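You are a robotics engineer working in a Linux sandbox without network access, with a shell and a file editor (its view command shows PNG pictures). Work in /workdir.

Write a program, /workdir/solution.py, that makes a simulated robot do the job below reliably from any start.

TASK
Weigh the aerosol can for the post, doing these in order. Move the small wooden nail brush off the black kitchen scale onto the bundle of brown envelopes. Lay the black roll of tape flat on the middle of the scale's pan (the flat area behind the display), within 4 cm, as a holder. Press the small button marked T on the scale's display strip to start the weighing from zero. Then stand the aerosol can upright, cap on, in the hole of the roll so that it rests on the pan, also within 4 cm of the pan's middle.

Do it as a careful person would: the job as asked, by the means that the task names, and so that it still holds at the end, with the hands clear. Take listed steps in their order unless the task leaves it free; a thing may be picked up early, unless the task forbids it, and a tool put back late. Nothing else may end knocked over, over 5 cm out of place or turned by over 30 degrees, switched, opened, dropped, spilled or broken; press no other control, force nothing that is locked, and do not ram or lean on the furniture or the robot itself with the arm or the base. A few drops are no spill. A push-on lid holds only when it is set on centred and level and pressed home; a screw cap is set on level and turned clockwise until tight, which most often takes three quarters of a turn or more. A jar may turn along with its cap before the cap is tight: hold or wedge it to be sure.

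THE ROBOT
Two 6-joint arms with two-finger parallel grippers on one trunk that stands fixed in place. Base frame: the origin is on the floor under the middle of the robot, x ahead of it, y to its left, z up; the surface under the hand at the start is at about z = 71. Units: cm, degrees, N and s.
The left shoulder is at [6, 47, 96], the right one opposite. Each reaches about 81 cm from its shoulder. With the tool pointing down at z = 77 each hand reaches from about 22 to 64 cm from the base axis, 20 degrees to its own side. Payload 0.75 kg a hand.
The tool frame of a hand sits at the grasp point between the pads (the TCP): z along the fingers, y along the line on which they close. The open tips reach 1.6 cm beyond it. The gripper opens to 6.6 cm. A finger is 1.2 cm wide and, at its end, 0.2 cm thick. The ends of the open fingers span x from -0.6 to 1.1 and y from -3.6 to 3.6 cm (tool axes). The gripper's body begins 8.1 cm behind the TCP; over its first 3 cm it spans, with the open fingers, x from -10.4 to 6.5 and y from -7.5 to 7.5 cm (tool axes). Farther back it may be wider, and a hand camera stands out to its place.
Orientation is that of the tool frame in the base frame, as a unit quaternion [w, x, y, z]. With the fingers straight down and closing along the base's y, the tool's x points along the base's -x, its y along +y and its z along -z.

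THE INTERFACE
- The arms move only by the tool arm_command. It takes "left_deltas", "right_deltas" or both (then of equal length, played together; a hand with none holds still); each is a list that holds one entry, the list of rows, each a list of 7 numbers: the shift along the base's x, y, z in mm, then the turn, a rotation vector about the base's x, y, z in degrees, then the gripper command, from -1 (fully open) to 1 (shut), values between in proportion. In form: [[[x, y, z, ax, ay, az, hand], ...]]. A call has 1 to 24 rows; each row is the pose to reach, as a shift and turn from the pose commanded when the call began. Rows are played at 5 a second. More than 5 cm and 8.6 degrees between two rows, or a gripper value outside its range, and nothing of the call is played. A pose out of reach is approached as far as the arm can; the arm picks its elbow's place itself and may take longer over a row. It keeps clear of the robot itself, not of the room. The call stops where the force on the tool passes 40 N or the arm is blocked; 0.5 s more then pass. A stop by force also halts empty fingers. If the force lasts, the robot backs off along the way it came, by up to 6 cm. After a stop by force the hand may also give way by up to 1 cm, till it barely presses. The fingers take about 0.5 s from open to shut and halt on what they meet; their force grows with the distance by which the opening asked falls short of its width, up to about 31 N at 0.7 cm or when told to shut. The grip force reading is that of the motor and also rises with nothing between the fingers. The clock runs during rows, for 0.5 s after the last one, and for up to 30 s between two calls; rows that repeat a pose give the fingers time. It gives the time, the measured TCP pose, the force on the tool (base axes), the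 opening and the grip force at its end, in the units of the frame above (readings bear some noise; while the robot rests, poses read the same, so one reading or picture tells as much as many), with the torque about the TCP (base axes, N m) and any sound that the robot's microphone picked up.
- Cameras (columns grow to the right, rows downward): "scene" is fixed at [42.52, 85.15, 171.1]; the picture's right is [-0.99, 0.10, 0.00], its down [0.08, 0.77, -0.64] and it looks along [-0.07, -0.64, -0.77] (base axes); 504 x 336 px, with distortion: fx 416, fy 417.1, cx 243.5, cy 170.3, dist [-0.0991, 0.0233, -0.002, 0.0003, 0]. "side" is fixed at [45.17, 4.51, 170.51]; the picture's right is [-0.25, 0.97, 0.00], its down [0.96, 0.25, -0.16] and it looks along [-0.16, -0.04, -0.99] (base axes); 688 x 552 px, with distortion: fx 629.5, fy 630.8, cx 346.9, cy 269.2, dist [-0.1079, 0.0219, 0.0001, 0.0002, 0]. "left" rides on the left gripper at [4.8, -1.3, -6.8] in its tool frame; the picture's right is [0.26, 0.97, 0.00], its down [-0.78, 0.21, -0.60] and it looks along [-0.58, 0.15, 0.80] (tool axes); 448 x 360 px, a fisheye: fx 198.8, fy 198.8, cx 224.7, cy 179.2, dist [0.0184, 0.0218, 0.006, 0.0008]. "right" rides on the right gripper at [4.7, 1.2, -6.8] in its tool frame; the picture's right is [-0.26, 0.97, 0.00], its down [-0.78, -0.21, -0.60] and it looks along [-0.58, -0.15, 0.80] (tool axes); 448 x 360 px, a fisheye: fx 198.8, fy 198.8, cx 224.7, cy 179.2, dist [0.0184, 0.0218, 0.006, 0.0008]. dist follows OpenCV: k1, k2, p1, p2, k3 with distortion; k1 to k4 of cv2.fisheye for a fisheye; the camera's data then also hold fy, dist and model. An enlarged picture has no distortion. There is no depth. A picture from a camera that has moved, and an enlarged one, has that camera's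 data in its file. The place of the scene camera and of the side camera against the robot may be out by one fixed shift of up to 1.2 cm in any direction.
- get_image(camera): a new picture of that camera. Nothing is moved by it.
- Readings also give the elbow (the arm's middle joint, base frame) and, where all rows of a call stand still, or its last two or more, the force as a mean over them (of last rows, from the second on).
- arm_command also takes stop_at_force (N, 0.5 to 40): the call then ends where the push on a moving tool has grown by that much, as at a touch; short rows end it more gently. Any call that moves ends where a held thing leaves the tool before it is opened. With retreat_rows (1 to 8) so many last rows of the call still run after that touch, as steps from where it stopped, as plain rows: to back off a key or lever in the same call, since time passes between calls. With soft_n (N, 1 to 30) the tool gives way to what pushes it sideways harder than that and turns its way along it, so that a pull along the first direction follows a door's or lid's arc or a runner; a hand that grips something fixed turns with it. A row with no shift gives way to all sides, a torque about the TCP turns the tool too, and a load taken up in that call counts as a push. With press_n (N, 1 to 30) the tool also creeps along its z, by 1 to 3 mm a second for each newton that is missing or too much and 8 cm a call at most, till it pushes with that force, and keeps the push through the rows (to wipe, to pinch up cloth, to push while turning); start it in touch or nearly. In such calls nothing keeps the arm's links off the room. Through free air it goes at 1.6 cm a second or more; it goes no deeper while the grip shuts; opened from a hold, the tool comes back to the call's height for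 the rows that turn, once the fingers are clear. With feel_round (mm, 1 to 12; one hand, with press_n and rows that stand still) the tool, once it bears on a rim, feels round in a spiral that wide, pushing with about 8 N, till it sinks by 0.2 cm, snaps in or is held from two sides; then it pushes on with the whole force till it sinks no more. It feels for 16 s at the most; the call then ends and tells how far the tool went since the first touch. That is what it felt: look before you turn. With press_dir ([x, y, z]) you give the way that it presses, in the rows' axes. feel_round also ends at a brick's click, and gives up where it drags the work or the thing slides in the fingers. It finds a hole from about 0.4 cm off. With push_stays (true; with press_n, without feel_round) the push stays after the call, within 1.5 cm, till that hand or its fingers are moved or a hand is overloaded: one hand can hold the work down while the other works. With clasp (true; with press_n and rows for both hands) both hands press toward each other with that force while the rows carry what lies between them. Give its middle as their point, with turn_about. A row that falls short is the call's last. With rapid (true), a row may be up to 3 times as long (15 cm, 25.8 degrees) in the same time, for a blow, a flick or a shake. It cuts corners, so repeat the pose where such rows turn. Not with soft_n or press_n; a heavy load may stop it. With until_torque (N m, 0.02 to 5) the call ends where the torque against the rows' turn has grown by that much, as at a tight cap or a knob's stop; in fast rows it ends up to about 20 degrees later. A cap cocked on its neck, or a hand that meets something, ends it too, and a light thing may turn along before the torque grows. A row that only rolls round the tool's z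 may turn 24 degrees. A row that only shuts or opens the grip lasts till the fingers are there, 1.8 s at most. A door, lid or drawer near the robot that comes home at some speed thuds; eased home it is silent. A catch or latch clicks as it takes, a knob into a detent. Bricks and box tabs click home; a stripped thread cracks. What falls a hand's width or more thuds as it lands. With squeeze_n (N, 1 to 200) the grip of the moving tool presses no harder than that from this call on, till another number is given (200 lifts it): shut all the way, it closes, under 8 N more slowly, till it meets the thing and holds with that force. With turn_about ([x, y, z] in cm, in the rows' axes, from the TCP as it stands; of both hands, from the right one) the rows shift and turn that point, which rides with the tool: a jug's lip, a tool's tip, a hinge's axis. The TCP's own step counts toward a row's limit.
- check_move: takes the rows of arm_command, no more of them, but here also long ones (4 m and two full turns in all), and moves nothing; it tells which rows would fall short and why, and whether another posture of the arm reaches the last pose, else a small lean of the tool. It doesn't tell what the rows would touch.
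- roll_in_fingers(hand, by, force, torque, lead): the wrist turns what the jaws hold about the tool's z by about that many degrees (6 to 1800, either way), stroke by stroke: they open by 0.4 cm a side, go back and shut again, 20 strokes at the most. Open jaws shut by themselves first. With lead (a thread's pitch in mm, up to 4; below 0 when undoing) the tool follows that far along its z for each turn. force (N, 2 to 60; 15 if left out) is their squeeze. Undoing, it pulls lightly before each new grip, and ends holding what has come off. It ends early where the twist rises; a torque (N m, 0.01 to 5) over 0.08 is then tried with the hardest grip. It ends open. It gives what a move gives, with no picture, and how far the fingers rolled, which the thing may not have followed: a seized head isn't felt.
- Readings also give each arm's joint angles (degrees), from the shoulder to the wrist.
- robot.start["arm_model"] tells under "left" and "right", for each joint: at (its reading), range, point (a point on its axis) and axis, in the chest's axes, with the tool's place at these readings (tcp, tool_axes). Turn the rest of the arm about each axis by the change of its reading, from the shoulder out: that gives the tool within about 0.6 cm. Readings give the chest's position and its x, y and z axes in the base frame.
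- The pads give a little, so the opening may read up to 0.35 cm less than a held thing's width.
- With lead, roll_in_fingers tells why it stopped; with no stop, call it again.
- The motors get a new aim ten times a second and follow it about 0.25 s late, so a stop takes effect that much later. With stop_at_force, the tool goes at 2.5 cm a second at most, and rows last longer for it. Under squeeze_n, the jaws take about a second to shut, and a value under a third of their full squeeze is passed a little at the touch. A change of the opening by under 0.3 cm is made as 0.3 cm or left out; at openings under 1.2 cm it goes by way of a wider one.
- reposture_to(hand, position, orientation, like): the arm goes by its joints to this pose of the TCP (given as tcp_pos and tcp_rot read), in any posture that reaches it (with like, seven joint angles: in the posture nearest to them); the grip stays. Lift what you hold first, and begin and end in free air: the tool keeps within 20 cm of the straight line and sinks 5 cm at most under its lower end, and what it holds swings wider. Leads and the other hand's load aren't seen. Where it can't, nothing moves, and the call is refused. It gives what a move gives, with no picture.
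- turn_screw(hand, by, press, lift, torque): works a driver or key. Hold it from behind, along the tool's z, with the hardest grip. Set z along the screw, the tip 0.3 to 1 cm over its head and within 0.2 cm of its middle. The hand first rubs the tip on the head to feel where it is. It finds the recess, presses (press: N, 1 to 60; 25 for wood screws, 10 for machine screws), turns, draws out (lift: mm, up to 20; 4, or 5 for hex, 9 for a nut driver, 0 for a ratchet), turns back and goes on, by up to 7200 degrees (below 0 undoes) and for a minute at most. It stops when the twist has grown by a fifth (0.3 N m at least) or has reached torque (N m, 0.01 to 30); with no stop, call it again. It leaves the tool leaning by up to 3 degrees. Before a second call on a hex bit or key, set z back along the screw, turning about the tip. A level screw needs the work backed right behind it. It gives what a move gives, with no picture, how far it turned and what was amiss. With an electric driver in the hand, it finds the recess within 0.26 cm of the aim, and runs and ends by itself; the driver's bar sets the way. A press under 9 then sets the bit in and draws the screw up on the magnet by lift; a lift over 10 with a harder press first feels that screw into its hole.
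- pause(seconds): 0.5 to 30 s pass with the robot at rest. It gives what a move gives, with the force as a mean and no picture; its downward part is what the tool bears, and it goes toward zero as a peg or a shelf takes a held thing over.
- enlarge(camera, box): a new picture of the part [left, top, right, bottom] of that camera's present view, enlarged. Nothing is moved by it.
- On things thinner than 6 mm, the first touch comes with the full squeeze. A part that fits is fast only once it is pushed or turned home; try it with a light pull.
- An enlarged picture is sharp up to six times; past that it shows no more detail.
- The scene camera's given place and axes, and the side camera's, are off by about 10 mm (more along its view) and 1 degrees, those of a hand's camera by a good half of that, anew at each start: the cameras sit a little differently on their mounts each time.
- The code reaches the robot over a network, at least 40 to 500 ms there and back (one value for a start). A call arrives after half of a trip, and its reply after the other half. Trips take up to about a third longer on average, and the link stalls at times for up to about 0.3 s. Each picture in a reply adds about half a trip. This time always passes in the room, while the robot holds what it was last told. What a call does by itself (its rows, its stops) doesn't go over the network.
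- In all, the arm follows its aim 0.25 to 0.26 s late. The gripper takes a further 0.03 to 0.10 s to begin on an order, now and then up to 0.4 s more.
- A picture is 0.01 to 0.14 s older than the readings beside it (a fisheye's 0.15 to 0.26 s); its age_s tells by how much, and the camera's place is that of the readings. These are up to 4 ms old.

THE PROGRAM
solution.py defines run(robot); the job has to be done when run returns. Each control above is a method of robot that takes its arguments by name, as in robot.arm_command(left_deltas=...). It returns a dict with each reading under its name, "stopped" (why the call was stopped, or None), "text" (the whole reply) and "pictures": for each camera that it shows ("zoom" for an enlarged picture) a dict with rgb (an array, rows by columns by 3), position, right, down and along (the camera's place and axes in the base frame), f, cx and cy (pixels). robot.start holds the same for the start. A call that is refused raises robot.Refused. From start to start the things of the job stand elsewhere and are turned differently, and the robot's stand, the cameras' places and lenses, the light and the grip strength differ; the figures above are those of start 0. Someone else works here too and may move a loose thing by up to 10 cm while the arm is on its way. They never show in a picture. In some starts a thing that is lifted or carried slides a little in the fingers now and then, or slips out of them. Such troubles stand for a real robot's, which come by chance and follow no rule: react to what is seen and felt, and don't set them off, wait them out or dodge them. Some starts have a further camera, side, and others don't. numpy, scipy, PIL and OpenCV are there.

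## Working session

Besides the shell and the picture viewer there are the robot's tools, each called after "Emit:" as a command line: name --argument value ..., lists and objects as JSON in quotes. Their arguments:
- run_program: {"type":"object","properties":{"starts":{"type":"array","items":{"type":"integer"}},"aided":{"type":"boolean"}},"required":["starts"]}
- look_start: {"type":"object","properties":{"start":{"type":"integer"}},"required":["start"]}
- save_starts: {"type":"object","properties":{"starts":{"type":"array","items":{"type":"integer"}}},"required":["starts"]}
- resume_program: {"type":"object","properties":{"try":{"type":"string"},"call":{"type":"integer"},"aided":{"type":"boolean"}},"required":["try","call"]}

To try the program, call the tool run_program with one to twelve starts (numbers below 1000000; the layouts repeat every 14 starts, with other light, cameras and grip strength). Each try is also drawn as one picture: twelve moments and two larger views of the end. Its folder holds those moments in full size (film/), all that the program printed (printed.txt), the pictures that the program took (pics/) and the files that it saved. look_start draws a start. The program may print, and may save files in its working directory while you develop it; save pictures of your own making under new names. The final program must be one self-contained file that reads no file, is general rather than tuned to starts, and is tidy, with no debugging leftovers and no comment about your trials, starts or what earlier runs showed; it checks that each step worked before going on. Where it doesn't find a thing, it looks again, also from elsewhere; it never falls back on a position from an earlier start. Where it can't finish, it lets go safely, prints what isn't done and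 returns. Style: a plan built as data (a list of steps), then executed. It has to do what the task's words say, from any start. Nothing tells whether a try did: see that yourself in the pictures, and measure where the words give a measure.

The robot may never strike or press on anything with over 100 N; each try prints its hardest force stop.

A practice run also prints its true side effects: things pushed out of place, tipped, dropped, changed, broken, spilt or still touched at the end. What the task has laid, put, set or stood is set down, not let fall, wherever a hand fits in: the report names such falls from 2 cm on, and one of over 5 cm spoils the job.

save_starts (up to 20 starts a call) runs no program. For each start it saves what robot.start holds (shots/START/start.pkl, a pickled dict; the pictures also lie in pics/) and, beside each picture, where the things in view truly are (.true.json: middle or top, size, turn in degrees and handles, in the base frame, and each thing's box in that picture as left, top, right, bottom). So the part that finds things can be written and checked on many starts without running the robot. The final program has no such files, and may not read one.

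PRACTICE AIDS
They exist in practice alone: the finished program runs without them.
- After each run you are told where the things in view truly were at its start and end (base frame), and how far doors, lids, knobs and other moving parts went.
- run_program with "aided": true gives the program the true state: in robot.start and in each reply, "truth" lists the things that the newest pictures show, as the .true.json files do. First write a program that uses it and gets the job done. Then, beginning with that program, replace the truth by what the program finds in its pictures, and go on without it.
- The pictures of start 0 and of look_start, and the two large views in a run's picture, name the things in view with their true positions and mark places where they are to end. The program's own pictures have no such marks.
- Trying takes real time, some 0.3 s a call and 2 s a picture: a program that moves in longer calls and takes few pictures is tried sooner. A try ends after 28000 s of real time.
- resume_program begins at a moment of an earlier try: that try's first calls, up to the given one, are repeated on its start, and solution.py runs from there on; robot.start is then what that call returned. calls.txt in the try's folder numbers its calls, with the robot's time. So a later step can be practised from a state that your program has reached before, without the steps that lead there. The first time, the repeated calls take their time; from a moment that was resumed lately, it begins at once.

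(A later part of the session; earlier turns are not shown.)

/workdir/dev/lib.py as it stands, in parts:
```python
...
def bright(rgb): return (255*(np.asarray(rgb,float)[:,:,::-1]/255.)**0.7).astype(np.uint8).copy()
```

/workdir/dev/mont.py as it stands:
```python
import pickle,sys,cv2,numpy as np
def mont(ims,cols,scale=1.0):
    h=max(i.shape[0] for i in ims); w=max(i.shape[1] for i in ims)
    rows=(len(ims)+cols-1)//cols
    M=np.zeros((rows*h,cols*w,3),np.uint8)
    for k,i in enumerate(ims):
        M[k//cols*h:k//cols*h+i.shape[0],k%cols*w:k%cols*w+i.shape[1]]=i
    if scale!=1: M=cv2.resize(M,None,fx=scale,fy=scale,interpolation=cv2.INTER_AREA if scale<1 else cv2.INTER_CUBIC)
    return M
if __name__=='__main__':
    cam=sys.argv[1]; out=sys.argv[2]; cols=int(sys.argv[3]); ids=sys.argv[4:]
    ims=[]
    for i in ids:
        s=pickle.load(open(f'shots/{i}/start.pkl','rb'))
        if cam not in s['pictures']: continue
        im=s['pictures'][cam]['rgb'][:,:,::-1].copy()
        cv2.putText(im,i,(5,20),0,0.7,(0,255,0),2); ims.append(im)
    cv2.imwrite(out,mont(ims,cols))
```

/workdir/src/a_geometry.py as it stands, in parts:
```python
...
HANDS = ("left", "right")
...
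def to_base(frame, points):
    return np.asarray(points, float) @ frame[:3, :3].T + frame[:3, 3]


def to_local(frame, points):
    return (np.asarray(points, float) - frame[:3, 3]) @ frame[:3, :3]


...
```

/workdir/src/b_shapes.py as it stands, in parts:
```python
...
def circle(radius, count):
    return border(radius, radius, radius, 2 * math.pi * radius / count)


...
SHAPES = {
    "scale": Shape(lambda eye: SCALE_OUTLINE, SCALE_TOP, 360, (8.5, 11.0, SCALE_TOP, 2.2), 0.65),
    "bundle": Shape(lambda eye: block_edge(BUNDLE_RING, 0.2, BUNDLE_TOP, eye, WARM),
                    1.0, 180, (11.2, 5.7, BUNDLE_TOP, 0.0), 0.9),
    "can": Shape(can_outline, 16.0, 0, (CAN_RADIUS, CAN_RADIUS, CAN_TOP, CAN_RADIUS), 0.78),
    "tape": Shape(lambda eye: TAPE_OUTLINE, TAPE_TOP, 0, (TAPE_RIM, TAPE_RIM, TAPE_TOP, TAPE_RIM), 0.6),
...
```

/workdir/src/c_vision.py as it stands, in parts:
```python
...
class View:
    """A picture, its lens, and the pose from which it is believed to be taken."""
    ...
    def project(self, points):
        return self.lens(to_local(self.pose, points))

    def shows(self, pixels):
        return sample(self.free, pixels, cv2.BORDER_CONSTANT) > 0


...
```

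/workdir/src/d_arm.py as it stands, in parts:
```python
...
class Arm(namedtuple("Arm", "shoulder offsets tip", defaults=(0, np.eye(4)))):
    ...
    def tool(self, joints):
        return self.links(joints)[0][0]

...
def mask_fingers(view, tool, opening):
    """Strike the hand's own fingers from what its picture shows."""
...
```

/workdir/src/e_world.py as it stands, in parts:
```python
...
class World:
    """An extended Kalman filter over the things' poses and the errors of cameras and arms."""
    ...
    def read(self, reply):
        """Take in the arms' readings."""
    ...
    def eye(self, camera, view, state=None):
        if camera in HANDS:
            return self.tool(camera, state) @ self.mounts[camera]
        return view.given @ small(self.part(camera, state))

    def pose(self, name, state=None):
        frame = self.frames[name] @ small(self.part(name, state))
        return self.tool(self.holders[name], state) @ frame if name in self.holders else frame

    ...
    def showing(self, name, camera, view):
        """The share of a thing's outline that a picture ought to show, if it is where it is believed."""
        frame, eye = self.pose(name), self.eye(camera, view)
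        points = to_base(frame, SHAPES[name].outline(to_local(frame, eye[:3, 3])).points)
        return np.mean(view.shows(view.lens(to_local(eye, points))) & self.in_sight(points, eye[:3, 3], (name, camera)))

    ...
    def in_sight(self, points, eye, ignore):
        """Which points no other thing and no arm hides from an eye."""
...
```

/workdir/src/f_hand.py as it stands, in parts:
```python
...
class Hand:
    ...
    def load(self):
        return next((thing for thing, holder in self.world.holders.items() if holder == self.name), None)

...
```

```bash
cd /workdir; cat src/g_job.py; cat dev/wrap.py; cat dev/lib.py
```

```text
# ---------------------------------------------------------------- the job

HOVER = 7.5             # how far short of a thing the fingers stop for a first look
TIP = 1.6               # the fingers' ends beyond the grasp point
FINGER_BOX = [90, 70, 350, 250]
# onto, spot: where a thing goes; widths: the opening that shows it held; lifts: stops on the way down
Cargo = namedtuple("Cargo", "onto spot widths lifts")
CARGO = {
    "brush": Cargo("bundle", (0, 0, BUNDLE_TOP), (2.6, 4.3), (3.0, 1.2)),
    "tape": Cargo("scale", PAN, (1.3, 3.4), (2.6, 1.2)),
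    "can": Cargo("tape", (0, 0, 0), (5.0, 6.1), (7.4, 5.9, 3.6, 1.2)),
}


def grasps(name):
    """Tool poses in a thing's frame that grip it, and how much each is disliked."""
    if name == "brush":
        options = [(pose((0, 0, 2.6), attitude(heading, pitch) @ turn((tilt, 0, 0))),
                    ((pitch - 90) / 30) ** 2 + (tilt / 5) ** 2)
                   for heading in (0, 180) for pitch in range(40, 141, 10) for tilt in (-12, 0, 12)]
    elif name == "tape":
        options = [(backed(pose(4.78 * level(angle) + 3.8 * UP, attitude(angle + side, pitch)), -0.6),
                    ((pitch - 90) / 22) ** 2)
                   for angle in range(0, 360, 15) for side in (-90, 90) for pitch in range(48, 91, 6)]
    else:
        options = [(pose((0, 0, 11.5), attitude(heading, pitch)), ((pitch - 16) / 10) ** 2)
                   for heading in range(0, 360, 6) for pitch in (4, 10, 16, 22)]
    return tuple(np.array(column) for column in zip(*options))


def upright(frame):
    """The frame turned the shortest way till its z points up."""
    return moved(frame, twist=unit(np.cross(frame[:3, 2], UP)) * between(frame[:3, 2], UP))


class Job:
    """The robot's skills, each of which looks before it acts."""

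    def __init__(self, robot):
        self.robot, self.world = robot, World(robot.start)
        self.hands = {name: Hand(robot, self.world, name) for name in HANDS}
        self.fixed = {camera: View(picture) for camera, picture in robot.start["pictures"].items()
                      if camera in FIXED_CAMERAS}
        self.tared = False

    # ---- seeing

    def take(self, camera, box=None):
        """A new picture, whole or of a part."""
        if box is None:
            view = View(self.robot.get_image(camera=camera)["pictures"][camera])
        else:
            view = View(self.robot.enlarge(camera=camera, box=box)["pictures"]["zoom"])
        view.pose = self.world.eye(camera, view)
        if camera in HANDS:
            mask_fingers(view, self.world.tool(camera), self.world.openings[camera])
        return view

    def look(self, camera, box=None):
        """Bring all known things up to date by a new picture; tell which of them it shows."""
        view = self.take(camera, box)
        return {name: self.world.observe(name, camera, view) for name in SHAPES if name in self.world.frames}

    def frame_on(self, camera, middle, radius):
        """The part of a fixed camera's picture that shows a ball, if it does."""
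        view = self.fixed[camera]
        view.pose = self.world.eye(camera, view)
        pixel, size = view.project(middle), np.array(view.rgb.shape[1::-1])
        half = np.clip(radius * view.picture["f"] / np.linalg.norm(middle - view.pose[:3, 3]), 28, 160)
        if (pixel < 0).any() or (pixel > size).any():
            return None
        pixel = np.clip(pixel, half, size - half)
        return [int(value) for value in (*(pixel - half), *(pixel + half))]

    def view_from(self, hand, points, distances=(17, 22, 28)):
        """Bring a hand's camera to where it sees these points."""
        eye, middle = self.world.mounts[hand.name][:3, 3], np.mean(points, 0)
        options = [(distance, heading, pitch) for distance in distances
                   for heading in range(-180, 180, 15) for pitch in range(35, 96, 10)]
        tools = np.array([pose(middle, attitude(heading, pitch)) @ pose(-eye - distance * unit((-0.15, 0, 1)))
                          for distance, heading, pitch in options])
        postures, costs = hand.rate(tools, hand.balls(), margin=5.0)
        costs += [(distance - distances[0]) / 6 + excess(60 - pitch, 25) for distance, _, pitch in options]
        costs += np.abs(postures - hand.joints).max(1) / 100 + 3 * (postures[:, 4] * hand.joints[4] < 0)
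        best = np.argsort(costs)[:40]
        hidden = [1 - self.world.in_sight(points, to_base(tools[i], eye), (hand.name,)).mean() for i in best]
        choice = best[np.argmin(costs[best] + 8 * np.array(hidden))]
        if costs[choice] > 100:
            raise Trouble(f"the {hand.name} hand can't get a view")
        hand.travel(postures[choice])

    def find(self, name):
        """Look for a thing with every camera, and from several places."""
        self.world.forget(name)
        for camera in self.fixed:
            if self.world.observe(name, camera, self.take(camera)):
                return
        for hand in self.hands.values():
            if not hand.load:
                self.park(hand)
        for camera in self.fixed:
            if self.world.observe(name, camera, self.take(camera)):
                return
        raise Trouble(f"the {name} is nowhere to be seen")

    # ---- getting ready

    def park(self, hand):
        side = 1 if hand.name == "left" else -1
        tool = pose((27, 41 * side, 104), attitude(-16 * side, 75))
        if apart(hand.tool[:3, 3], tool[:3, 3]) > 5:
            hand.travel(self.world.arm(hand.name).solve(tool, 1)[0])

    def calibrate(self, hand):
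        """Find where the hand's camera sits against its fingers."""
        views, openings = [], []
        for opening in (0, WIDE / 2, WIDE):
            hand.open_to(opening)
            views.append(self.take(hand.name, FINGER_BOX))
            views[-1].pose = self.world.mounts[hand.name]
            openings.append(hand.opening)
        self.world.mounts[hand.name] = moved(self.world.mounts[hand.name], mount_shift(views, openings))

    def prepare(self):
        for camera, view in self.fixed.items():
            for name in SHAPES:
                self.world.observe(name, camera, view)
        for hand in self.hands.values():
            inward = unit((self.world.shoulders[hand.name] - hand.tool[:3, 3]) * (1, 1, 0))
            hand.glide(moved(hand.tool, 4 * inward + UP * max(0, 104 - hand.tool[2, 3])), 3.0)
            self.park(hand)
            self.calibrate(hand)
        for camera in self.fixed:
            view = self.take(camera)
            for name in SHAPES:
                self.world.observe(name, camera, view)
        for name in SHAPES:
            if name not in self.world.frames:
                self.find(name)

    # ---- reaching

    def close_in(self, name, options, dislike, stops, opening):
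        """Bring a hand to the best of some tool poses in a thing's frame, by stops at which it looks."""
        for _ in range(6):
            tools, choices = self.world.pose(name) @ options, []
            for hand in self.hands.values():
                postures, costs = hand.rate(backed(tools, stops[0]))
                final, final_costs = hand.rate(tools, ignore=(name,), margin=2.0)
                costs = costs / 3 + final_costs + 100 * (costs > 100) + 100 * (postures[:, 4] * final[:, 4] < 0)
                costs += dislike(hand, costs < 100)
                choices.append((costs.min(), hand, postures[costs.argmin()], options[costs.argmin()]))
            cost, hand, posture, option = min(choices, key=lambda choice: choice[0])
            if cost > 100:
                raise Trouble(f"no hand reaches the {name}")
            self.park(self.hands[other_hand(hand.name)])
            hand.open_to(opening)
            hand.travel(posture)
            if self.follow_in(hand, name, option, stops):
                return hand, option
        raise Trouble(f"the {name} isn't where it is looked for")

    def follow_in(self, hand, name, option, stops):
        """Approach a thing stop by stop; back off and tell False if it has moved or can't be seen."""
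        for index, back in enumerate(stops):
            planned = self.world.pose(name) @ option
            if index:
                hand.settle(backed(planned, back), 0.25)
            seen = self.look(hand.name)[name]
            shift, twist = change(planned, self.world.pose(name) @ option)
            if seen is False or np.linalg.norm(shift) > 2.5 or np.linalg.norm(twist) > 12 or not (seen or index):
                if index:
                    hand.glide(backed(hand.tool, stops[0] - back))
                if not seen:
                    self.find(name)
                return False
        hand.settle(backed(self.world.pose(name) @ option, stops[-1]), 0.25)
        return True

    # ---- carrying

    def goal(self, name):
        return to_base(self.world.pose(CARGO[name].onto), CARGO[name].spot)

    def placings(self, name, held):
        """Tool poses that set a thing, held like this, down on its spot, turned every way."""
        return np.array([flat_pose(*self.goal(name), yaw) for yaw in range(0, 360, 10)]) @ inverse(held)

    def pick(self, name):
        options, awkward = grasps(name)

        def dislike(hand, feasible):
            costs = awkward + 100
            if feasible.any():
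                tools = np.concatenate([self.placings(name, inverse(option)) for option in options[feasible]])
                onward = hand.rate(tools, ignore=(name, CARGO[name].onto), margin=2.0)[1]
                costs[feasible] += onward.reshape(feasible.sum(), -1).min(1) - 100
            return costs

        hand, _ = self.close_in(name, options, dislike, (HOVER + 2 * (name == "can"), 4.0, 0), WIDE)
        hand.open_to(0)
        self.world.put(name, self.world.pose(name), six(0.4, 4), hand.name)
        self.check_grip(hand, name)
        hand.glide(moved(hand.tool, 2.5 * UP), 1.5)
        self.check_grip(hand, name)
        self.look(hand.name)
        return hand

    def check_grip(self, hand, name):
        low, high = CARGO[name].widths
        if not low < hand.opening < high:
            raise Trouble(f"the {name} isn't held")

    def aim(self, hand, name, lift):
        """The tool pose that has the held thing upright and this high over its spot; and its foot in the tool."""
        thing = self.world.pose(name)
        held = inverse(hand.tool) @ thing
        return pose(self.goal(name) + lift * UP, upright(thing)[:3, :3]) @ inverse(held), held[:3, 3]

    def set_down(self, hand, name):
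        lifts, watcher = CARGO[name].lifts, self.hands[other_hand(hand.name)]
        tools = self.placings(name, inverse(hand.tool) @ self.world.pose(name))
        postures, costs = hand.rate(pose(lifts[0] * UP) @ tools, ignore=(CARGO[name].onto,), margin=2.0)
        costs += hand.rate(tools, ignore=(CARGO[name].onto,), margin=2.0)[1] + np.abs(postures - hand.joints).max(1) / 60
        if costs.min() > 100:
            raise Trouble(f"the {hand.name} hand doesn't reach the place for the {name}")
        hand.travel(postures[costs.argmin()])
        self.check_grip(hand, name)
        cameras = [hand.name]
        if name == "can":
            self.view_from(watcher, self.goal(name) + circle(5, 8)[0] + UP * 7)
            cameras.append(watcher.name)
        for index, lift in enumerate(lifts):
            for _ in range(3):
                target, foot = self.aim(hand, name, lift)
                if index:
                    hand.settle(target, 0.2, foot)
                for camera in cameras:
                    self.look(camera)
                self.check_grip(hand, name)
                if not index or apart(self.world.pose(name)[:3, 3], self.goal(name)) < (0.3 if name == "can" else 1.0):
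                    break
        hand.glide(self.aim(hand, name, -1.0)[0], 0.5, touch=6)
        hand.open_to(WIDE)
        self.world.lay(name, self.world.pose(name), 1.0)
        hand.glide(backed(hand.tool, HOVER + 2 * (name == "can")), 1.5)
        self.look(hand.name)

    def move(self, name):
        self.set_down(self.pick(name), name)

    # ---- the scale

    def tare(self):
        options = [(heading, pitch) for heading in range(0, 360, 10) for pitch in range(60, 91, 6)]
        tools = np.array([backed(pose(BUTTON, attitude(*option)), TIP) for option in options])
        awkward = np.array([excess(90 - pitch, 15) for _, pitch in options])
        for force in (10, 18, 28):
            hand, option = self.close_in("scale", tools, lambda *_: awkward, (HOVER, 3.0, 1.2), 0)
            hand.glide(backed(self.world.pose("scale") @ option, -2.5), 0.5, touch=force)
            hand.glide(backed(self.world.pose("scale") @ option, HOVER))
            self.look(hand.name)
            self.take(hand.name, [120, 20, 330, 200])
        self.tared = True


def run(robot):
    job = Job(robot)
    job.prepare()
    job.move("brush")
    job.move("tape")
    job.tare()
    job.move("can")
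    for hand in job.hands.values():
        job.park(hand)


# ======== development wrapper (never part of the final program)
import pickle, time, traceback, os
np.set_printoptions(precision=2, suppress=True, linewidth=200)
_NAMES = {'scale':'kitchen scale','bundle':'bundle of envelopes','brush':'nail brush','tape':'duct tape','can':'air freshener can'}
_LOG, _PICS, _CALLS, _S = [], [], [], {'t':0,'truth':{},'fresh':set()}
def _say(*a): _LOG.append('%6.1f '%_S['t']+' '.join(str(x) for x in a))
class _Proxy:
    def __init__(s, r): s._r = r; s._note(r.start)
    def _note(s, r):
        _S['t'] = r.get('t', _S['t'])
        if r.get('truth'):
            _S['truth'].update({t['name']: t for t in r['truth']}); _S['fresh']={t['name'] for t in r['truth']}
    def __getattr__(s, n):
        f = getattr(s._r, n)
        if n in ('start','Refused'): return f
        def g(**kw):
            try: r = f(**kw)
            except s._r.Refused as e:
                _CALLS.append((n,kw,{'refused':str(e)})); _say('REFUSED', n, e); raise
            s._note(r); _CALLS.append((n, kw, {k: v for k, v in r.items() if k not in ('pictures','scene','side','left','right','zoom')}))
            if r.get('stopped'): _say('#%d'%len(_CALLS),'STOP', r['stopped'][:150])
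            for l in r['text'].split('\n'):
                if 'sound' in l or 'hear' in l: _say('SOUND', l[:150])
            return r
        return g
def _wrap(cls, name, before=None, after=None):
    f = getattr(cls, name)
    def g(self, *a, **k):
        if before: before(self, *a, **k)
        r = f(self, *a, **k)
        if after: after(self, r, *a, **k)
        return r
    setattr(cls, name, g)
def _terr(w, name):
    t = _S['truth'].get(_NAMES[name])
    if not t or name not in w.frames or _NAMES[name] not in _S['fresh']: return ''
    h = {'can':19.5}.get(name, SHAPES[name].body[2])
    return f"err {to_base(w.pose(name),(0,0,h/2))-t['centre']} tilt {between(w.pose(name)[:3,2],UP):.0f}/{t['tilt']}"
def _took(job, v, cam, box=None):
    _PICS.append(dict(cam=cam, box=box, pic=v.picture, call=len(_CALLS), t=_S['t'], world=pickle.dumps(job.world.__dict__), marks={}, truth=dict(_S['truth']))); v.index=len(_PICS)-1
def _sighted(w, r, name, cam, v):
    v.last = r
def _observed(w, r, name, cam, v):
    S = getattr(v,'last',[]); v.last=[]; i=getattr(v,'index',-1)
    if i>=0 and S: _PICS[i]['marks'][name]=(r,S[0].pixels,S[0].support/SHAPES[name].plain,S[0].seen)
    if r is not None or S: _say(f'  p{i} {cam} {name} {r}', ' '.join(f'{s.support/SHAPES[name].plain:.2f}/{s.seen:.2f}' for s in S[:1]), (w.pose(name)[:3,3] if name in w.frames else ''), _terr(w,name))
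def _followed(h, r, postures, *a, **k):
    goal=np.asarray(postures)[-1]; arm=h.world.arm(h.name); c=_CALLS[-1][2]
    _say(f'#{len(_CALLS)} {h.name} at',h.tool[:3,3],'miss',h.tool[:3,3]-arm.tool(goal)[:3,3],'dq',(h.joints-goal).round(1),'sl',np.sign(h.slack).astype(int),'q',h.joints.round().astype(int),'F',c.get(h.name+'_contact_force'),'op',h.opening, 'TOUCH' if r else '')
_wrap(Job,'take',after=_took); _wrap(World,'sightings',after=_sighted); _wrap(World,'observe',after=_observed); _wrap(Hand,'follow',after=_followed)
_wrap(World,'put',before=lambda w,n,f,d,holder=None:_say('   put',n,f[:3,3],holder or ''))
_wrap(Hand,'open_to',after=lambda h,r,o:_say(f'#{len(_CALLS)} {h.name} grip',o,h.opening,_CALLS[-1][2][h.name+'_finger_force']))
_wrap(Job,'calibrate',after=lambda j,r,h:_say('mount',h.name,j.world.mounts[h.name][:3,3]))
for _n in ('prepare','pick','set_down','tare','find','park','view_from','close_in','recover'):
    if hasattr(Job,_n): _wrap(Job,_n,before=lambda j,*a,_n=_n,**k:_say('==',_n,*[x if isinstance(x,str) else x.name for x in a if isinstance(x,(str,Hand))]))
_ti=Trouble.__init__
def _tinit(s,*a): _ti(s,*a); _say('TROUBLE',*a)
Trouble.__init__=_tinit
_run = run
def run(robot):
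    t0=time.process_time()
    try: _run(_Proxy(robot))
    except Exception: _say(traceback.format_exc()); print(traceback.format_exc()[-600:])
    finally:
        open('log.txt','w').write('\n'.join(_LOG)+'\n'); pickle.dump(_PICS,open('pics.pkl','wb')); pickle.dump(_CALLS,open('calls.pkl','wb'))
        pickle.dump({k:v for k,v in robot.start.items()},open('start.pkl','wb'))
        print(f"t {_S['t']} cpu {time.process_time()-t0:.0f} calls {len(_CALLS)} pics {len(_PICS)} troubles {sum('TROUBLE' in l for l in _LOG)}")
import sys,pickle,time,json,glob,os
exec(''.join(open(f).read() for f in sorted(glob.glob('/workdir/src/*.py'))))
sys.path.insert(0,'/workdir/dev')
from mont import mont
np.set_printoptions(precision=2,suppress=True,linewidth=200)
NAMES={'scale':'kitchen scale','bundle':'bundle of envelopes','brush':'nail brush','tape':'duct tape','can':'air freshener can'}
def truth_poses(T):
    if isinstance(T,list): T={t['name']:t for t in T}
    return {k:flat_pose(*T[n]['centre'][:2],T[n]['foot_top_z'][0],T[n]['yaw']) for k,n in NAMES.items() if n in T}
def rtool(st,h):
    q=st[h+'_tcp_rot']; return pose(st[h+'_tcp_pos'],Rotation.from_quat(list(q[1:])+list(q[:1])).as_matrix())
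def rq(st,h): return np.array(st[h+'_joint angles'])[[0,1,3,4,5,6]]*((-1,1,1,-1,1,-1) if h=='left' else 1)
def bright(rgb): return (255*(np.asarray(rgb,float)[:,:,::-1]/255.)**0.7).astype(np.uint8).copy()
```

```bash
cd /workdir; ls runs runs/005_start0 runs/005_start0/film; cat dev/mont.py; cat dev/fake.py; python3 - <<'E'
import pickle
P=pickle.load(open('runs/005_start0/pics.pkl','rb'))
for i,p in enumerate(P): print(i,p['cam'],p['box'],p['t'],{k:(v[0],round(v[2],2)) for k,v in p['marks'].items()})
E
```

```text
runs:
002_start0
003_start13
003_start2
003_start3
003_start4
003_start6
004_start2
005_start0
006_start0
006_start14
006_start7

runs/005_start0:
calls.pkl
calls.txt
film
film.png
log.txt
pics
pics.pkl
printed.txt
solution.py
start.pkl

runs/005_start0/film:
00_0s.png
01_17s.png
02_24s.png
03_45s.png
04_66s.png
05_83s.png
06_96s.png
07_116s.png
08_138s.png
09_164s.png
10_185s.png
11_212s.png
import pickle,sys,cv2,numpy as np
def mont(ims,cols,scale=1.0):
    h=max(i.shape[0] for i in ims); w=max(i.shape[1] for i in ims)
    rows=(len(ims)+cols-1)//cols
    M=np.zeros((rows*h,cols*w,3),np.uint8)
    for k,i in enumerate(ims):
        M[k//cols*h:k//cols*h+i.shape[0],k%cols*w:k%cols*w+i.shape[1]]=i
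    if scale!=1: M=cv2.resize(M,None,fx=scale,fy=scale,interpolation=cv2.INTER_AREA if scale<1 else cv2.INTER_CUBIC)
    return M
if __name__=='__main__':
    cam=sys.argv[1]; out=sys.argv[2]; cols=int(sys.argv[3]); ids=sys.argv[4:]
    ims=[]
    for i in ids:
        s=pickle.load(open(f'shots/{i}/start.pkl','rb'))
        if cam not in s['pictures']: continue
        im=s['pictures'][cam]['rgb'][:,:,::-1].copy()
        cv2.putText(im,i,(5,20),0,0.7,(0,255,0),2); ims.append(im)
    cv2.imwrite(out,mont(ims,cols))
# kinematic dry run without pictures: checks planning on all layouts
exec(open('dev/lib.py').read())
class Fake:
    class Refused(Exception): pass
    def __init__(s,st): s.start=st; s.r={k:v for k,v in st.items() if k!='pictures'}; s.n=0
def dry(s,verbose=False,shift=None):
    st=pickle.load(open(f'shots/{s}/start.pkl','rb')); T={}
    for f in glob.glob(f'shots/{s}/pics/*.true.json'):
        for t in json.load(open(f))['things']: T[t['name']]=t
    TP=truth_poses(T); job=Job(Fake(st)); w=job.world; out=[]
    if shift: shift(TP)
    for n in SHAPES: w.lay(n,TP[n],1)
    def follow(h,postures,pace=0,touch=None):
        path=dense([h.joints,*postures],2); a=w.arm(h.name)
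        g=w.clearance(h.name,path,PALM_BALLS,(h.load,)); sp=np.linalg.norm(a.links(path)[2]-a.shoulder,axis=1)
        goal=np.array(postures[-1])
        if touch and h.load: goal=a.solve(moved(a.tool(goal),UP),np.sign(goal[4]))[0]
        w.joints[h.name]=goal; out.append((g.min(),sp.max(),np.abs(path[:,4]).min()))
        if verbose: print('  ',h.name,len(postures),h.tool[:3,3],goal.round(),'gap %.1f span %.1f'%(g.min(),sp.max()),'top %.0f'%a.links(path)[0][:,2,3].max(),'pitch %.0f'%(between(h.tool[:3,2],UP)-90))
        return bool(touch)
    def flip(h,p):
        if verbose: print('   flip',h.tool[:3,3],w.arm(h.name).tool(p)[:3,3])
        w.joints[h.name]=p
    def open_to(h,o): w.openings[h.name]=o if o else cur[0]
    cur=[0]
    Hand.follow=follow; Hand.flip_wrist=flip; Hand.open_to=open_to; Job.look=lambda j,c,box=None:{n:True for n in SHAPES}; Job.take=lambda *a:None
    if hasattr(Job,'shows_zero'): Job.shows_zero=lambda *a:True
    res=''
    for h in job.hands.values(): job.park(h)
    for n,wd in (('brush',3.5),('tape',2),('tare',0),('can',5.6),('park',0)):
        cur[0]=wd; t=time.time(); out.clear()
        if verbose: print(n)
        try:
            if n=='tare': job.tare()
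            elif n=='park': [job.park(h) for h in job.hands.values()]
            else: job.move(n)
            o=np.array(out); res+=f'| {n} gap {o[:,0].min():.1f} sp {o[:,1].max():.0f} q {o[:,2].min():.0f} {time.time()-t:.0f}s '
        except Trouble as e: res+=f'| {n} {e}'; break
    return res
if __name__=='__main__':
    for s in sys.argv[1:] or range(14): print(s,dry(s,len(sys.argv)==2))
0 left [90, 70, 350, 250] 7.6 {}
1 left [90, 70, 350, 250] 9.5 {}
2 left [90, 70, 350, 250] 11.5 {}
3 right [90, 70, 350, 250] 18.3 {}
4 right [90, 70, 350, 250] 21.1 {}
5 right [90, 70, 350, 250] 23.0 {}
6 scene None 23.0 {'scale': (True, np.float64(1.31)), 'bundle': (True, np.float64(0.99)), 'can': (True, np.float64(1.08)), 'tape': (True, np.float64(0.61)), 'brush': (True, np.float64(0.95))}
7 side None 23.0 {'scale': (True, np.float64(0.75)), 'bundle': (True, np.float64(1.05)), 'can': (True, np.float64(0.98)), 'tape': (True, np.float64(1.18)), 'brush': (True, np.float64(1.1))}
8 left None 31.2 {'scale': (True, np.float64(1.28)), 'can': (True, np.float64(0.78)), 'tape': (True, np.float64(0.57)), 'brush': (True, np.float64(1.01))}
9 left None 33.8 {'scale': (True, np.float64(1.22)), 'can': (True, np.float64(0.78)), 'tape': (True, np.float64(0.55)), 'brush': (True, np.float64(0.98))}
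10 left None 36.4 {'scale': (True, np.float64(1.25)), 'can': (True, np.float64(1.04)), 'tape': (True, np.float64(0.55)), 'brush': (True, np.float64(0.86))}
11 left None 40.6 {'scale': (True, np.float64(1.19)), 'can': (True, np.float64(0.88)), 'tape': (None, np.float64(0.52)), 'brush': (True, np.float64(0.9))}
12 left None 44.6 {'bundle': (True, np.float64(0.98)), 'brush': (False, np.float64(0.49))}
13 left None 48.5 {'bundle': (True, np.float64(0.94)), 'brush': (False, np.float64(0.46))}
14 left None 54.6 {'bundle': (True, np.float64(0.95)), 'brush': (False, np.float64(0.53))}
15 right None 63.4 {'scale': (True, np.float64(0.89)), 'bundle': (False, np.float64(0.79)), 'can': (True, np.float64(0.99)), 'tape': (True, np.float64(1.35)), 'brush': (True, np.float64(0.83))}
16 right None 66.0 {'scale': (True, np.float64(0.99)), 'bundle': (True, np.float64(0.73)), 'can': (True, np.float64(1.05)), 'tape': (True, np.float64(1.4)), 'brush': (True, np.float64(0.86))}
17 right None 68.7 {'scale': (True, np.float64(0.87)), 'bundle': (False, np.float64(0.65)), 'can': (True, np.float64(1.12)), 'tape': (True, np.float64(1.31)), 'brush': (True, np.float64(0.87))}
18 right None 72.9 {}
19 right None 77.7 {}
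20 right None 84.5 {}
21 right None 91.3 {'tape': (True, np.float64(1.28))}
22 right None 96.4 {'scale': (True, np.float64(1.2))}
23 right None 100.6 {}
24 right None 104.2 {}
25 right None 109.6 {'scale': (True, np.float64(1.23))}
26 right [120, 20, 330, 200] 109.6 {}
27 right None 113.5 {'scale': (True, np.float64(1.21))}
28 right None 120.5 {}
29 right None 127.0 {}
30 right None 137.9 {'scale': (True, np.float64(1.2))}
31 right [120, 20, 330, 200] 137.9 {}
32 right None 141.7 {'scale': (True, np.float64(1.22))}
33 right None 144.3 {}
34 right None 146.4 {}
35 right None 152.0 {'scale': (True, np.float64(1.21))}
36 right [120, 20, 330, 200] 152.0 {}
37 right None 163.7 {'can': (True, np.float64(0.86))}
38 right None 170.7 {'can': (True, np.float64(0.88))}
39 right None 173.2 {'can': (True, np.float64(0.78))}
40 right None 176.9 {'can': (True, np.float64(0.73))}
41 right None 184.9 {'bundle': (False, np.float64(0.71)), 'can': (True, np.float64(0.8)), 'brush': (True, np.float64(0.83))}
42 left None 184.9 {'scale': (True, np.float64(1.15)), 'can': (True, np.float64(0.67)), 'tape': (True, np.float64(0.83))}
43 right None 187.9 {'bundle': (False, np.float64(0.57)), 'can': (True, np.float64(0.79)), 'brush': (True, np.float64(0.77))}
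44 left None 187.9 {'scale': (True, np.float64(1.2)), 'can': (True, np.float64(0.66)), 'tape': (True, np.float64(0.84))}
45 right None 190.9 {'bundle': (False, np.float64(0.57)), 'can': (True, np.float64(0.8)), 'brush': (True, np.float64(0.7))}
46 left None 190.9 {'scale': (True, np.float64(1.19)), 'can': (True, np.float64(0.65)), 'tape': (True, np.float64(0.8))}
47 right None 196.8 {'bundle': (False, np.float64(0.42)), 'can': (True, np.float64(0.7)), 'brush': (False, np.float64(0.7))}
48 left None 196.8 {'scale': (True, np.float64(1.19)), 'can': (True, np.float64(0.71)), 'tape': (True, np.float64(0.84))}
49 right None 204.0 {'bundle': (False, np.float64(0.57)), 'can': (True, np.float64(1.01)), 'brush': (False, np.float64(0.69))}
```

View /workdir/start0/pics/000_scene.png

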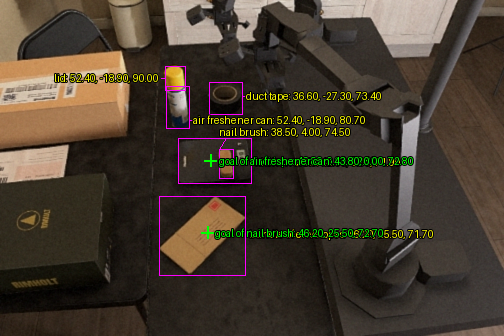

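```bash
cd /workdir; cat > dev/show.py <<'E'
# python3 dev/show.py RUN i j k ... [-c cols] [-s scale]: montage of logged pictures with marks
exec(open('/workdir/dev/lib.py').read())
def show(run,ids,cols=3,scale=1.0,marks=True,out='/tmp/m.png'):
    P=pickle.load(open(f'/workdir/runs/{run}/pics.pkl','rb')); ims=[]
    for i in ids:
        p=P[i]; im=bright(p['pic']['rgb'])
        if marks:
            for k,(r,px,c,s) in p['marks'].items():
                for x,y in px: cv2.circle(im,(int(round(x)),int(round(y))),1,(0,255,0) if r else (0,0,255),-1)
        cv2.putText(im,f"{i} {p['cam']} {p['t']:.0f}s",(4,16),0,0.55,(0,255,255),1)
        f=min(448/im.shape[1],360/im.shape[0]); im=cv2.resize(im,None,fx=f,fy=f,interpolation=cv2.INTER_AREA if f<1 else cv2.INTER_CUBIC)
        ims.append(im)
    cv2.imwrite(out,mont(ims,cols,scale))
if __name__=='__main__':
    a=sys.argv[2:]; o={}
    for f,k,t in (('-c','cols',int),('-s','scale',float),('-m','marks',int)):
        if f in a: j=a.index(f); o[k]=t(a[j+1]); del a[j:j+2]
    show(sys.argv[1],[int(x) for x in a],**o)
E
python3 dev/show.py 005_start0 8 12 14 18 20 21 23 26 31 40 44 48 -c 3 -m 0
```

```text
(no output)
```

View /tmp/m.png

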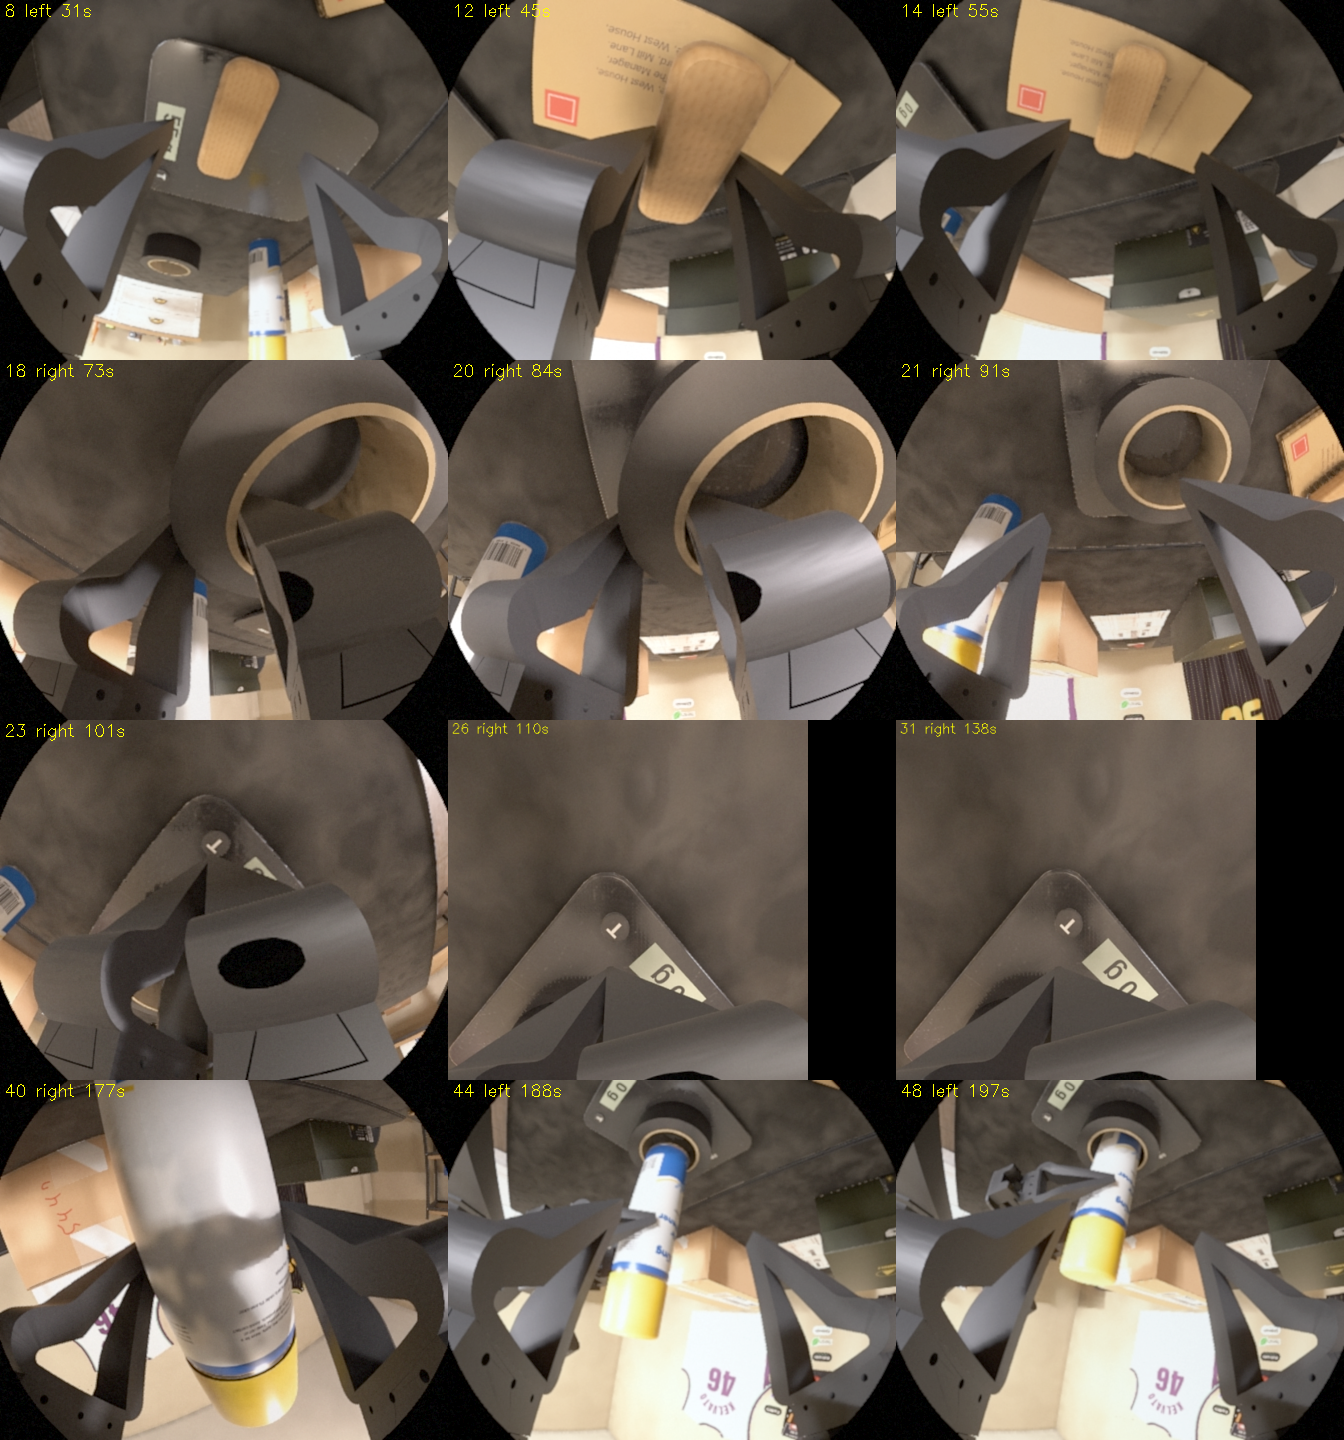

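```bash
cd /workdir; cat >> dev/lib.py <<'E'
def load(run):
    return pickle.load(open(f'/workdir/runs/{run}/pics.pkl','rb'))
def restore(p):
    """world as it was when picture p was taken, and the view"""
    w=World.__new__(World); w.__dict__.update(pickle.loads(p['world'])); v=View(p['pic']); cam=p['cam']
    v.pose=w.eye(cam,v)
    if cam in HANDS: mask_fingers(v,w.tool(cam),w.openings[cam])
    return w,v
E
python3 - <<'E'
exec(open('dev/lib.py').read())
P=load('005_start0'); ims=[]
for i in (18,20,23,24):
    w,v=restore(P[i]); im=bright(v.rgb); im[v.free==0]//=2
    for n in ('tape','scale'):
        f=w.pose(n); pts=to_base(f,SHAPES[n].outline(to_local(f,v.pose[:3,3])).points); px=v.project(pts)
        s=w.in_sight(pts,v.pose[:3,3],(n,'right'))
        print(i,n,w.showing(n,'right',v),v.shows(px).mean(),s.mean())
        for (x,y),k in zip(px,s): cv2.circle(im,(int(x),int(y)),2,(0,255,0) if k else (0,0,255),-1)
    ims.append(im)
cv2.imwrite('/tmp/m.png',mont(ims,2))
E
```

```text
18 tape 0.2777777777777778 0.2777777777777778 1.0
18 scale 0.041666666666666664 0.041666666666666664 1.0
20 tape 0.2777777777777778 0.2777777777777778 1.0
20 scale 0.0625 0.125 0.6354166666666666
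23 tape 0.0 0.0 1.0
23 scale 0.22916666666666666 0.22916666666666666 0.6979166666666666
24 tape 0.0 0.0 1.0
24 scale 0.15625 0.15625 0.6979166666666666
```

View /tmp/m.png

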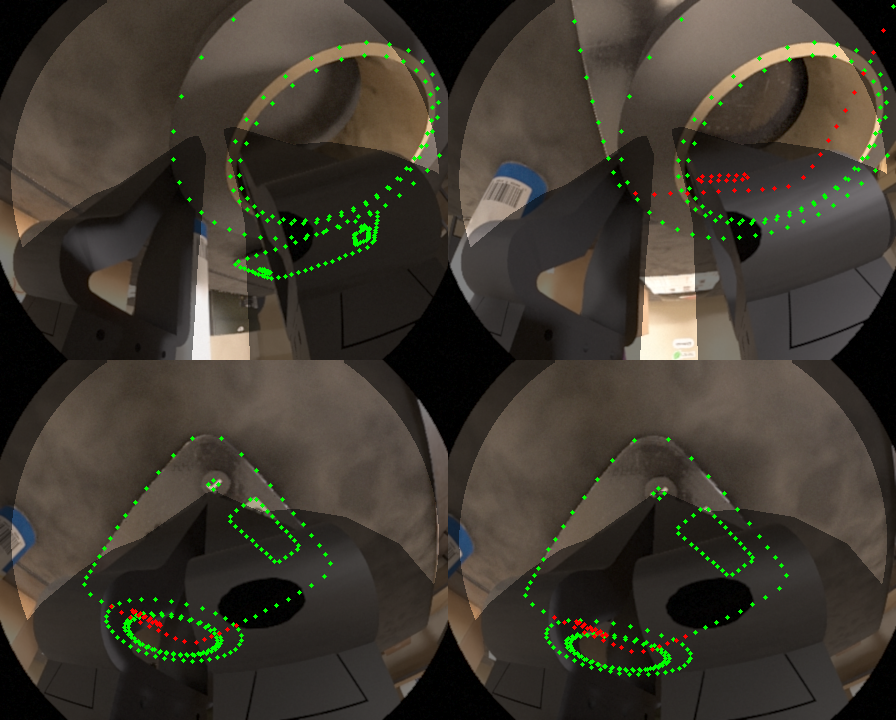

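```bash
cd /workdir; python3 - <<'E'
exec(open('dev/lib.py').read())
P=load('005_start0'); ims=[]
for i in (12,14):
    r,g,b=cv2.split(cv2.GaussianBlur(P[i]['pic']['rgb'].astype(np.float32),(0,0),0.8))
    L=np.log((r+g+b)/3+12)
    for pl,lo,hi in ((r-b,0,140),(np.log((r+12)/(b+12)),0,1.0),(r-g,0,60),(L,3.5,5.6)):
        ims.append(cv2.cvtColor(np.clip((pl[:240,80:400]-lo)/(hi-lo)*255,0,255).astype(np.uint8),cv2.COLOR_GRAY2BGR))
cv2.imwrite('/tmp/m.png',mont(ims,4))
im=P[14]['pic']['rgb']; print(im[90:110,225:245].mean((0,1)),im[60:70,140:160].mean((0,1)),im[200:220,200:240].mean((0,1)))
E
```

```text
[138.74  94.45  52.92] [199.65 153.79  96.92] [42.92 37.37 31.38]
```

View /tmp/m.png

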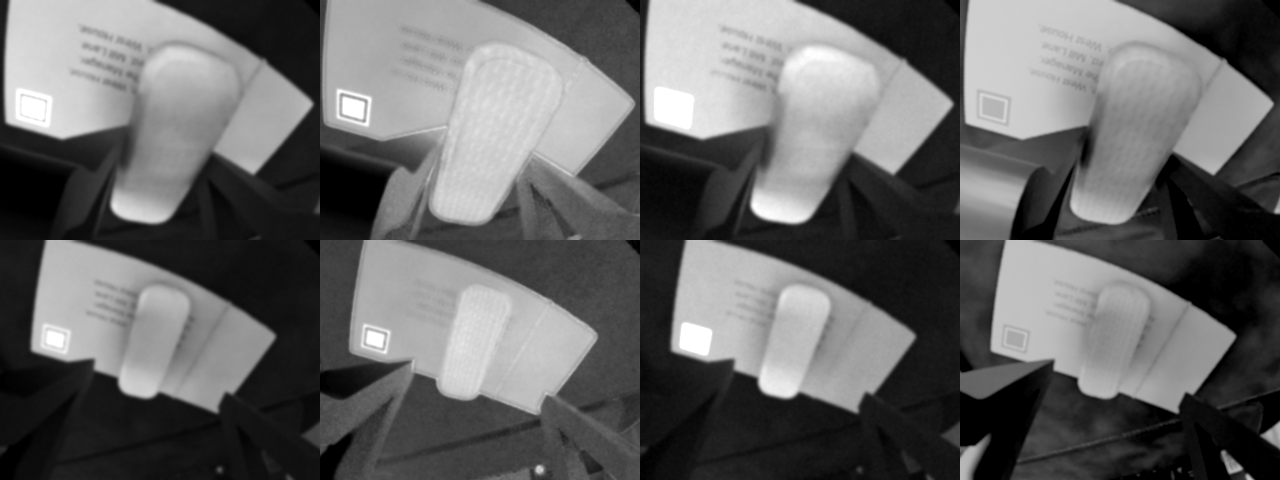

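```bash
cd /workdir; python3 - <<'E'
import pickle
C=pickle.load(open('runs/005_start0/calls.pkl','rb'))
for n,kw,r in C:
    if 'click' in r.get('text',''): print({k:v for k,v in r.items() if k not in('truth','text','arm_model')}.keys()); print(r.get('heard'), r['text'][-200:]); break
E
cat dev/t_w.py; grep -n "TOUCH\|STOP" runs/005_start0/log.txt | cut -c1-220
```

```text
dict_keys(['stopped', 't', 'left_tcp_pos', 'left_tcp_rot', 'left_contact_force', 'left_torque', 'left_opening', 'left_finger_force', 'left_joint angles', 'left_elbow', 'right_tcp_pos', 'right_tcp_rot', 'right_contact_force', 'right_torque', 'right_opening', 'right_finger_force', 'right_joint angles', 'right_elbow', "right joints allow a turn about the tool's z of", 'chest position', 'chest axes', 'heard', 'stopped in row 8 (right hand)'])
click  [-0.0001, -0.0001, 1.0]]
heard: click
stopped in row 8 (right hand): the force on the tool changed by as much as was asked; the commanded pose now lies on the row's line, as far along as the tool got
exec(open('dev/lib.py').read())
R={n:[] for n in SHAPES}
for s in range(20):
    st=pickle.load(open(f'shots/{s}/start.pkl','rb')); T={}
    for f in glob.glob(f'shots/{s}/pics/*.true.json'):
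        for t in json.load(open(f))['things']: T[t['name']]=t
    TP=truth_poses(T); w=World(st); t0=time.time(); line=''
    for cam in ('side','scene'):
        v=View(st['pictures'][cam]); w2=World(st)
        for n in SHAPES:
            S=w2.sightings(n,cam,v)
            for x in S:
                R[n].append((s,cam,apart(x.pose[:3,3],TP[n][:3,3])<5.5,x.support/SHAPES[n].plain,x.seen))
            ok=w.observe(n,cam,v); line+=n[0] if ok else '-'
        line+=' '
    print(s,line,' '.join(f"{n} {w.pose(n)[:3,3]-TP[n][:3,3]}" for n in w.frames),round(time.time()-t0,1))
for n in R:
    best={}
    for s,c,ok,q,seen in R[n]:
        if ok and q>best.get((s,c),(0,0))[0]: best[s,c]=(q,seen)
    print(n,'true',len(best),np.array(sorted(best.values())[:9]).T.round(2).tolist(),'\n   false',[(s,c,round(q,2),round(seen,2)) for s,c,ok,q,seen in sorted([r for r in R[n] if not r[2] and r[4]>.3],key=lambda r:-r[3])[:5]])
75:  50.6 #34 STOP stopped in row 3 (left hand): the force on the tool changed by as much as was asked; the commanded pose now lies on the row's line, as far along as th
76:  50.6 #34 left at [46.59 25.63 75.78] miss [0.05 0.03 1.85] dq [ 0.  -2.4 -0.2  0.6  2.9 -0.5] sl [0 0 0 0 0 0] q [-27  35 101  -5  36  17] F [-6.0, 2.1, -2.1] op 3.48 TOUCH
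116:  86.4 #56 STOP stopped in row 3 (right hand): the force on the tool changed by as much as was asked; the commanded pose now lies on the row's line, as far along as t
117:  86.4 #56 right at [45.19 -4.39 76.91] miss [-0.03 -0.07  1.98] dq [ 0.1 -2.4  0.8 -0.4  1.4  0.3] sl [0 0 0 0 0 0] q [ 50  52  63 -10  55  42] F [7.6, 9.8, 0.1] op 1.7 TOUCH
132: 107.2 #69 STOP stopped in row 8 (right hand): the force on the tool changed by as much as was asked; the commanded pose now lies on the row's line, as far along as t
134: 107.2 #69 right at [33.72 -5.23 73.95] miss [ 0.11 -0.04  1.76] dq [-0.1 -2.3  0.6  0.   1.3  0. ] sl [0 0 0 0 0 0] q [57 47 80 -2 54 -1] F [0.9, 0.8, 2.1] op 0.0 TOUCH
154: 135.6 #90 STOP stopped in row 6 (right hand): the force on the tool changed by as much as was asked; the commanded pose now lies on the row's line, as far along as t
155: 135.6 #90 right at [33.56 -5.08 75.24] miss [-0.05  0.13  3.06] dq [-0.  -3.8  0.6  0.5  2.8 -0.2] sl [0 0 0 0 0 0] q [57 45 80 -2 55  0] F [-0.1, 0.7, -2.2] op 0.0 TOUCH
165: 149.8 #101 STOP stopped in row 10 (right hand): the force on the tool changed by as much as was asked; the commanded pose now lies on the row's line, as far along as 
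167: 149.8 #101 right at [33.64 -5.36 74.04] miss [ 0.03 -0.14  1.87] dq [-0.1 -2.4  0.5 -0.1  2.  -0.9] sl [0 0 0 0 0 0] q [57 47 80 -2 54 -1] F [1.2, 2.3, 2.8] op 0.0 TOUCH
222: 199.9 #135 STOP stopped in row 4 (right hand): the force on the tool changed by as much as was asked; the commanded pose now lies on the row's line, as far along as t
223: 199.9 #135 right at [44.37  0.43 85.71] miss [0.2  0.15 2.12] dq [-0.  -2.5  0.2  0.3  1.3 -0.8] sl [0 0 0 0 0 0] q [ 52  38 104   0 -34   2] F [-2.1, -1.9, 0.5] op 5.57 TOUCH
```

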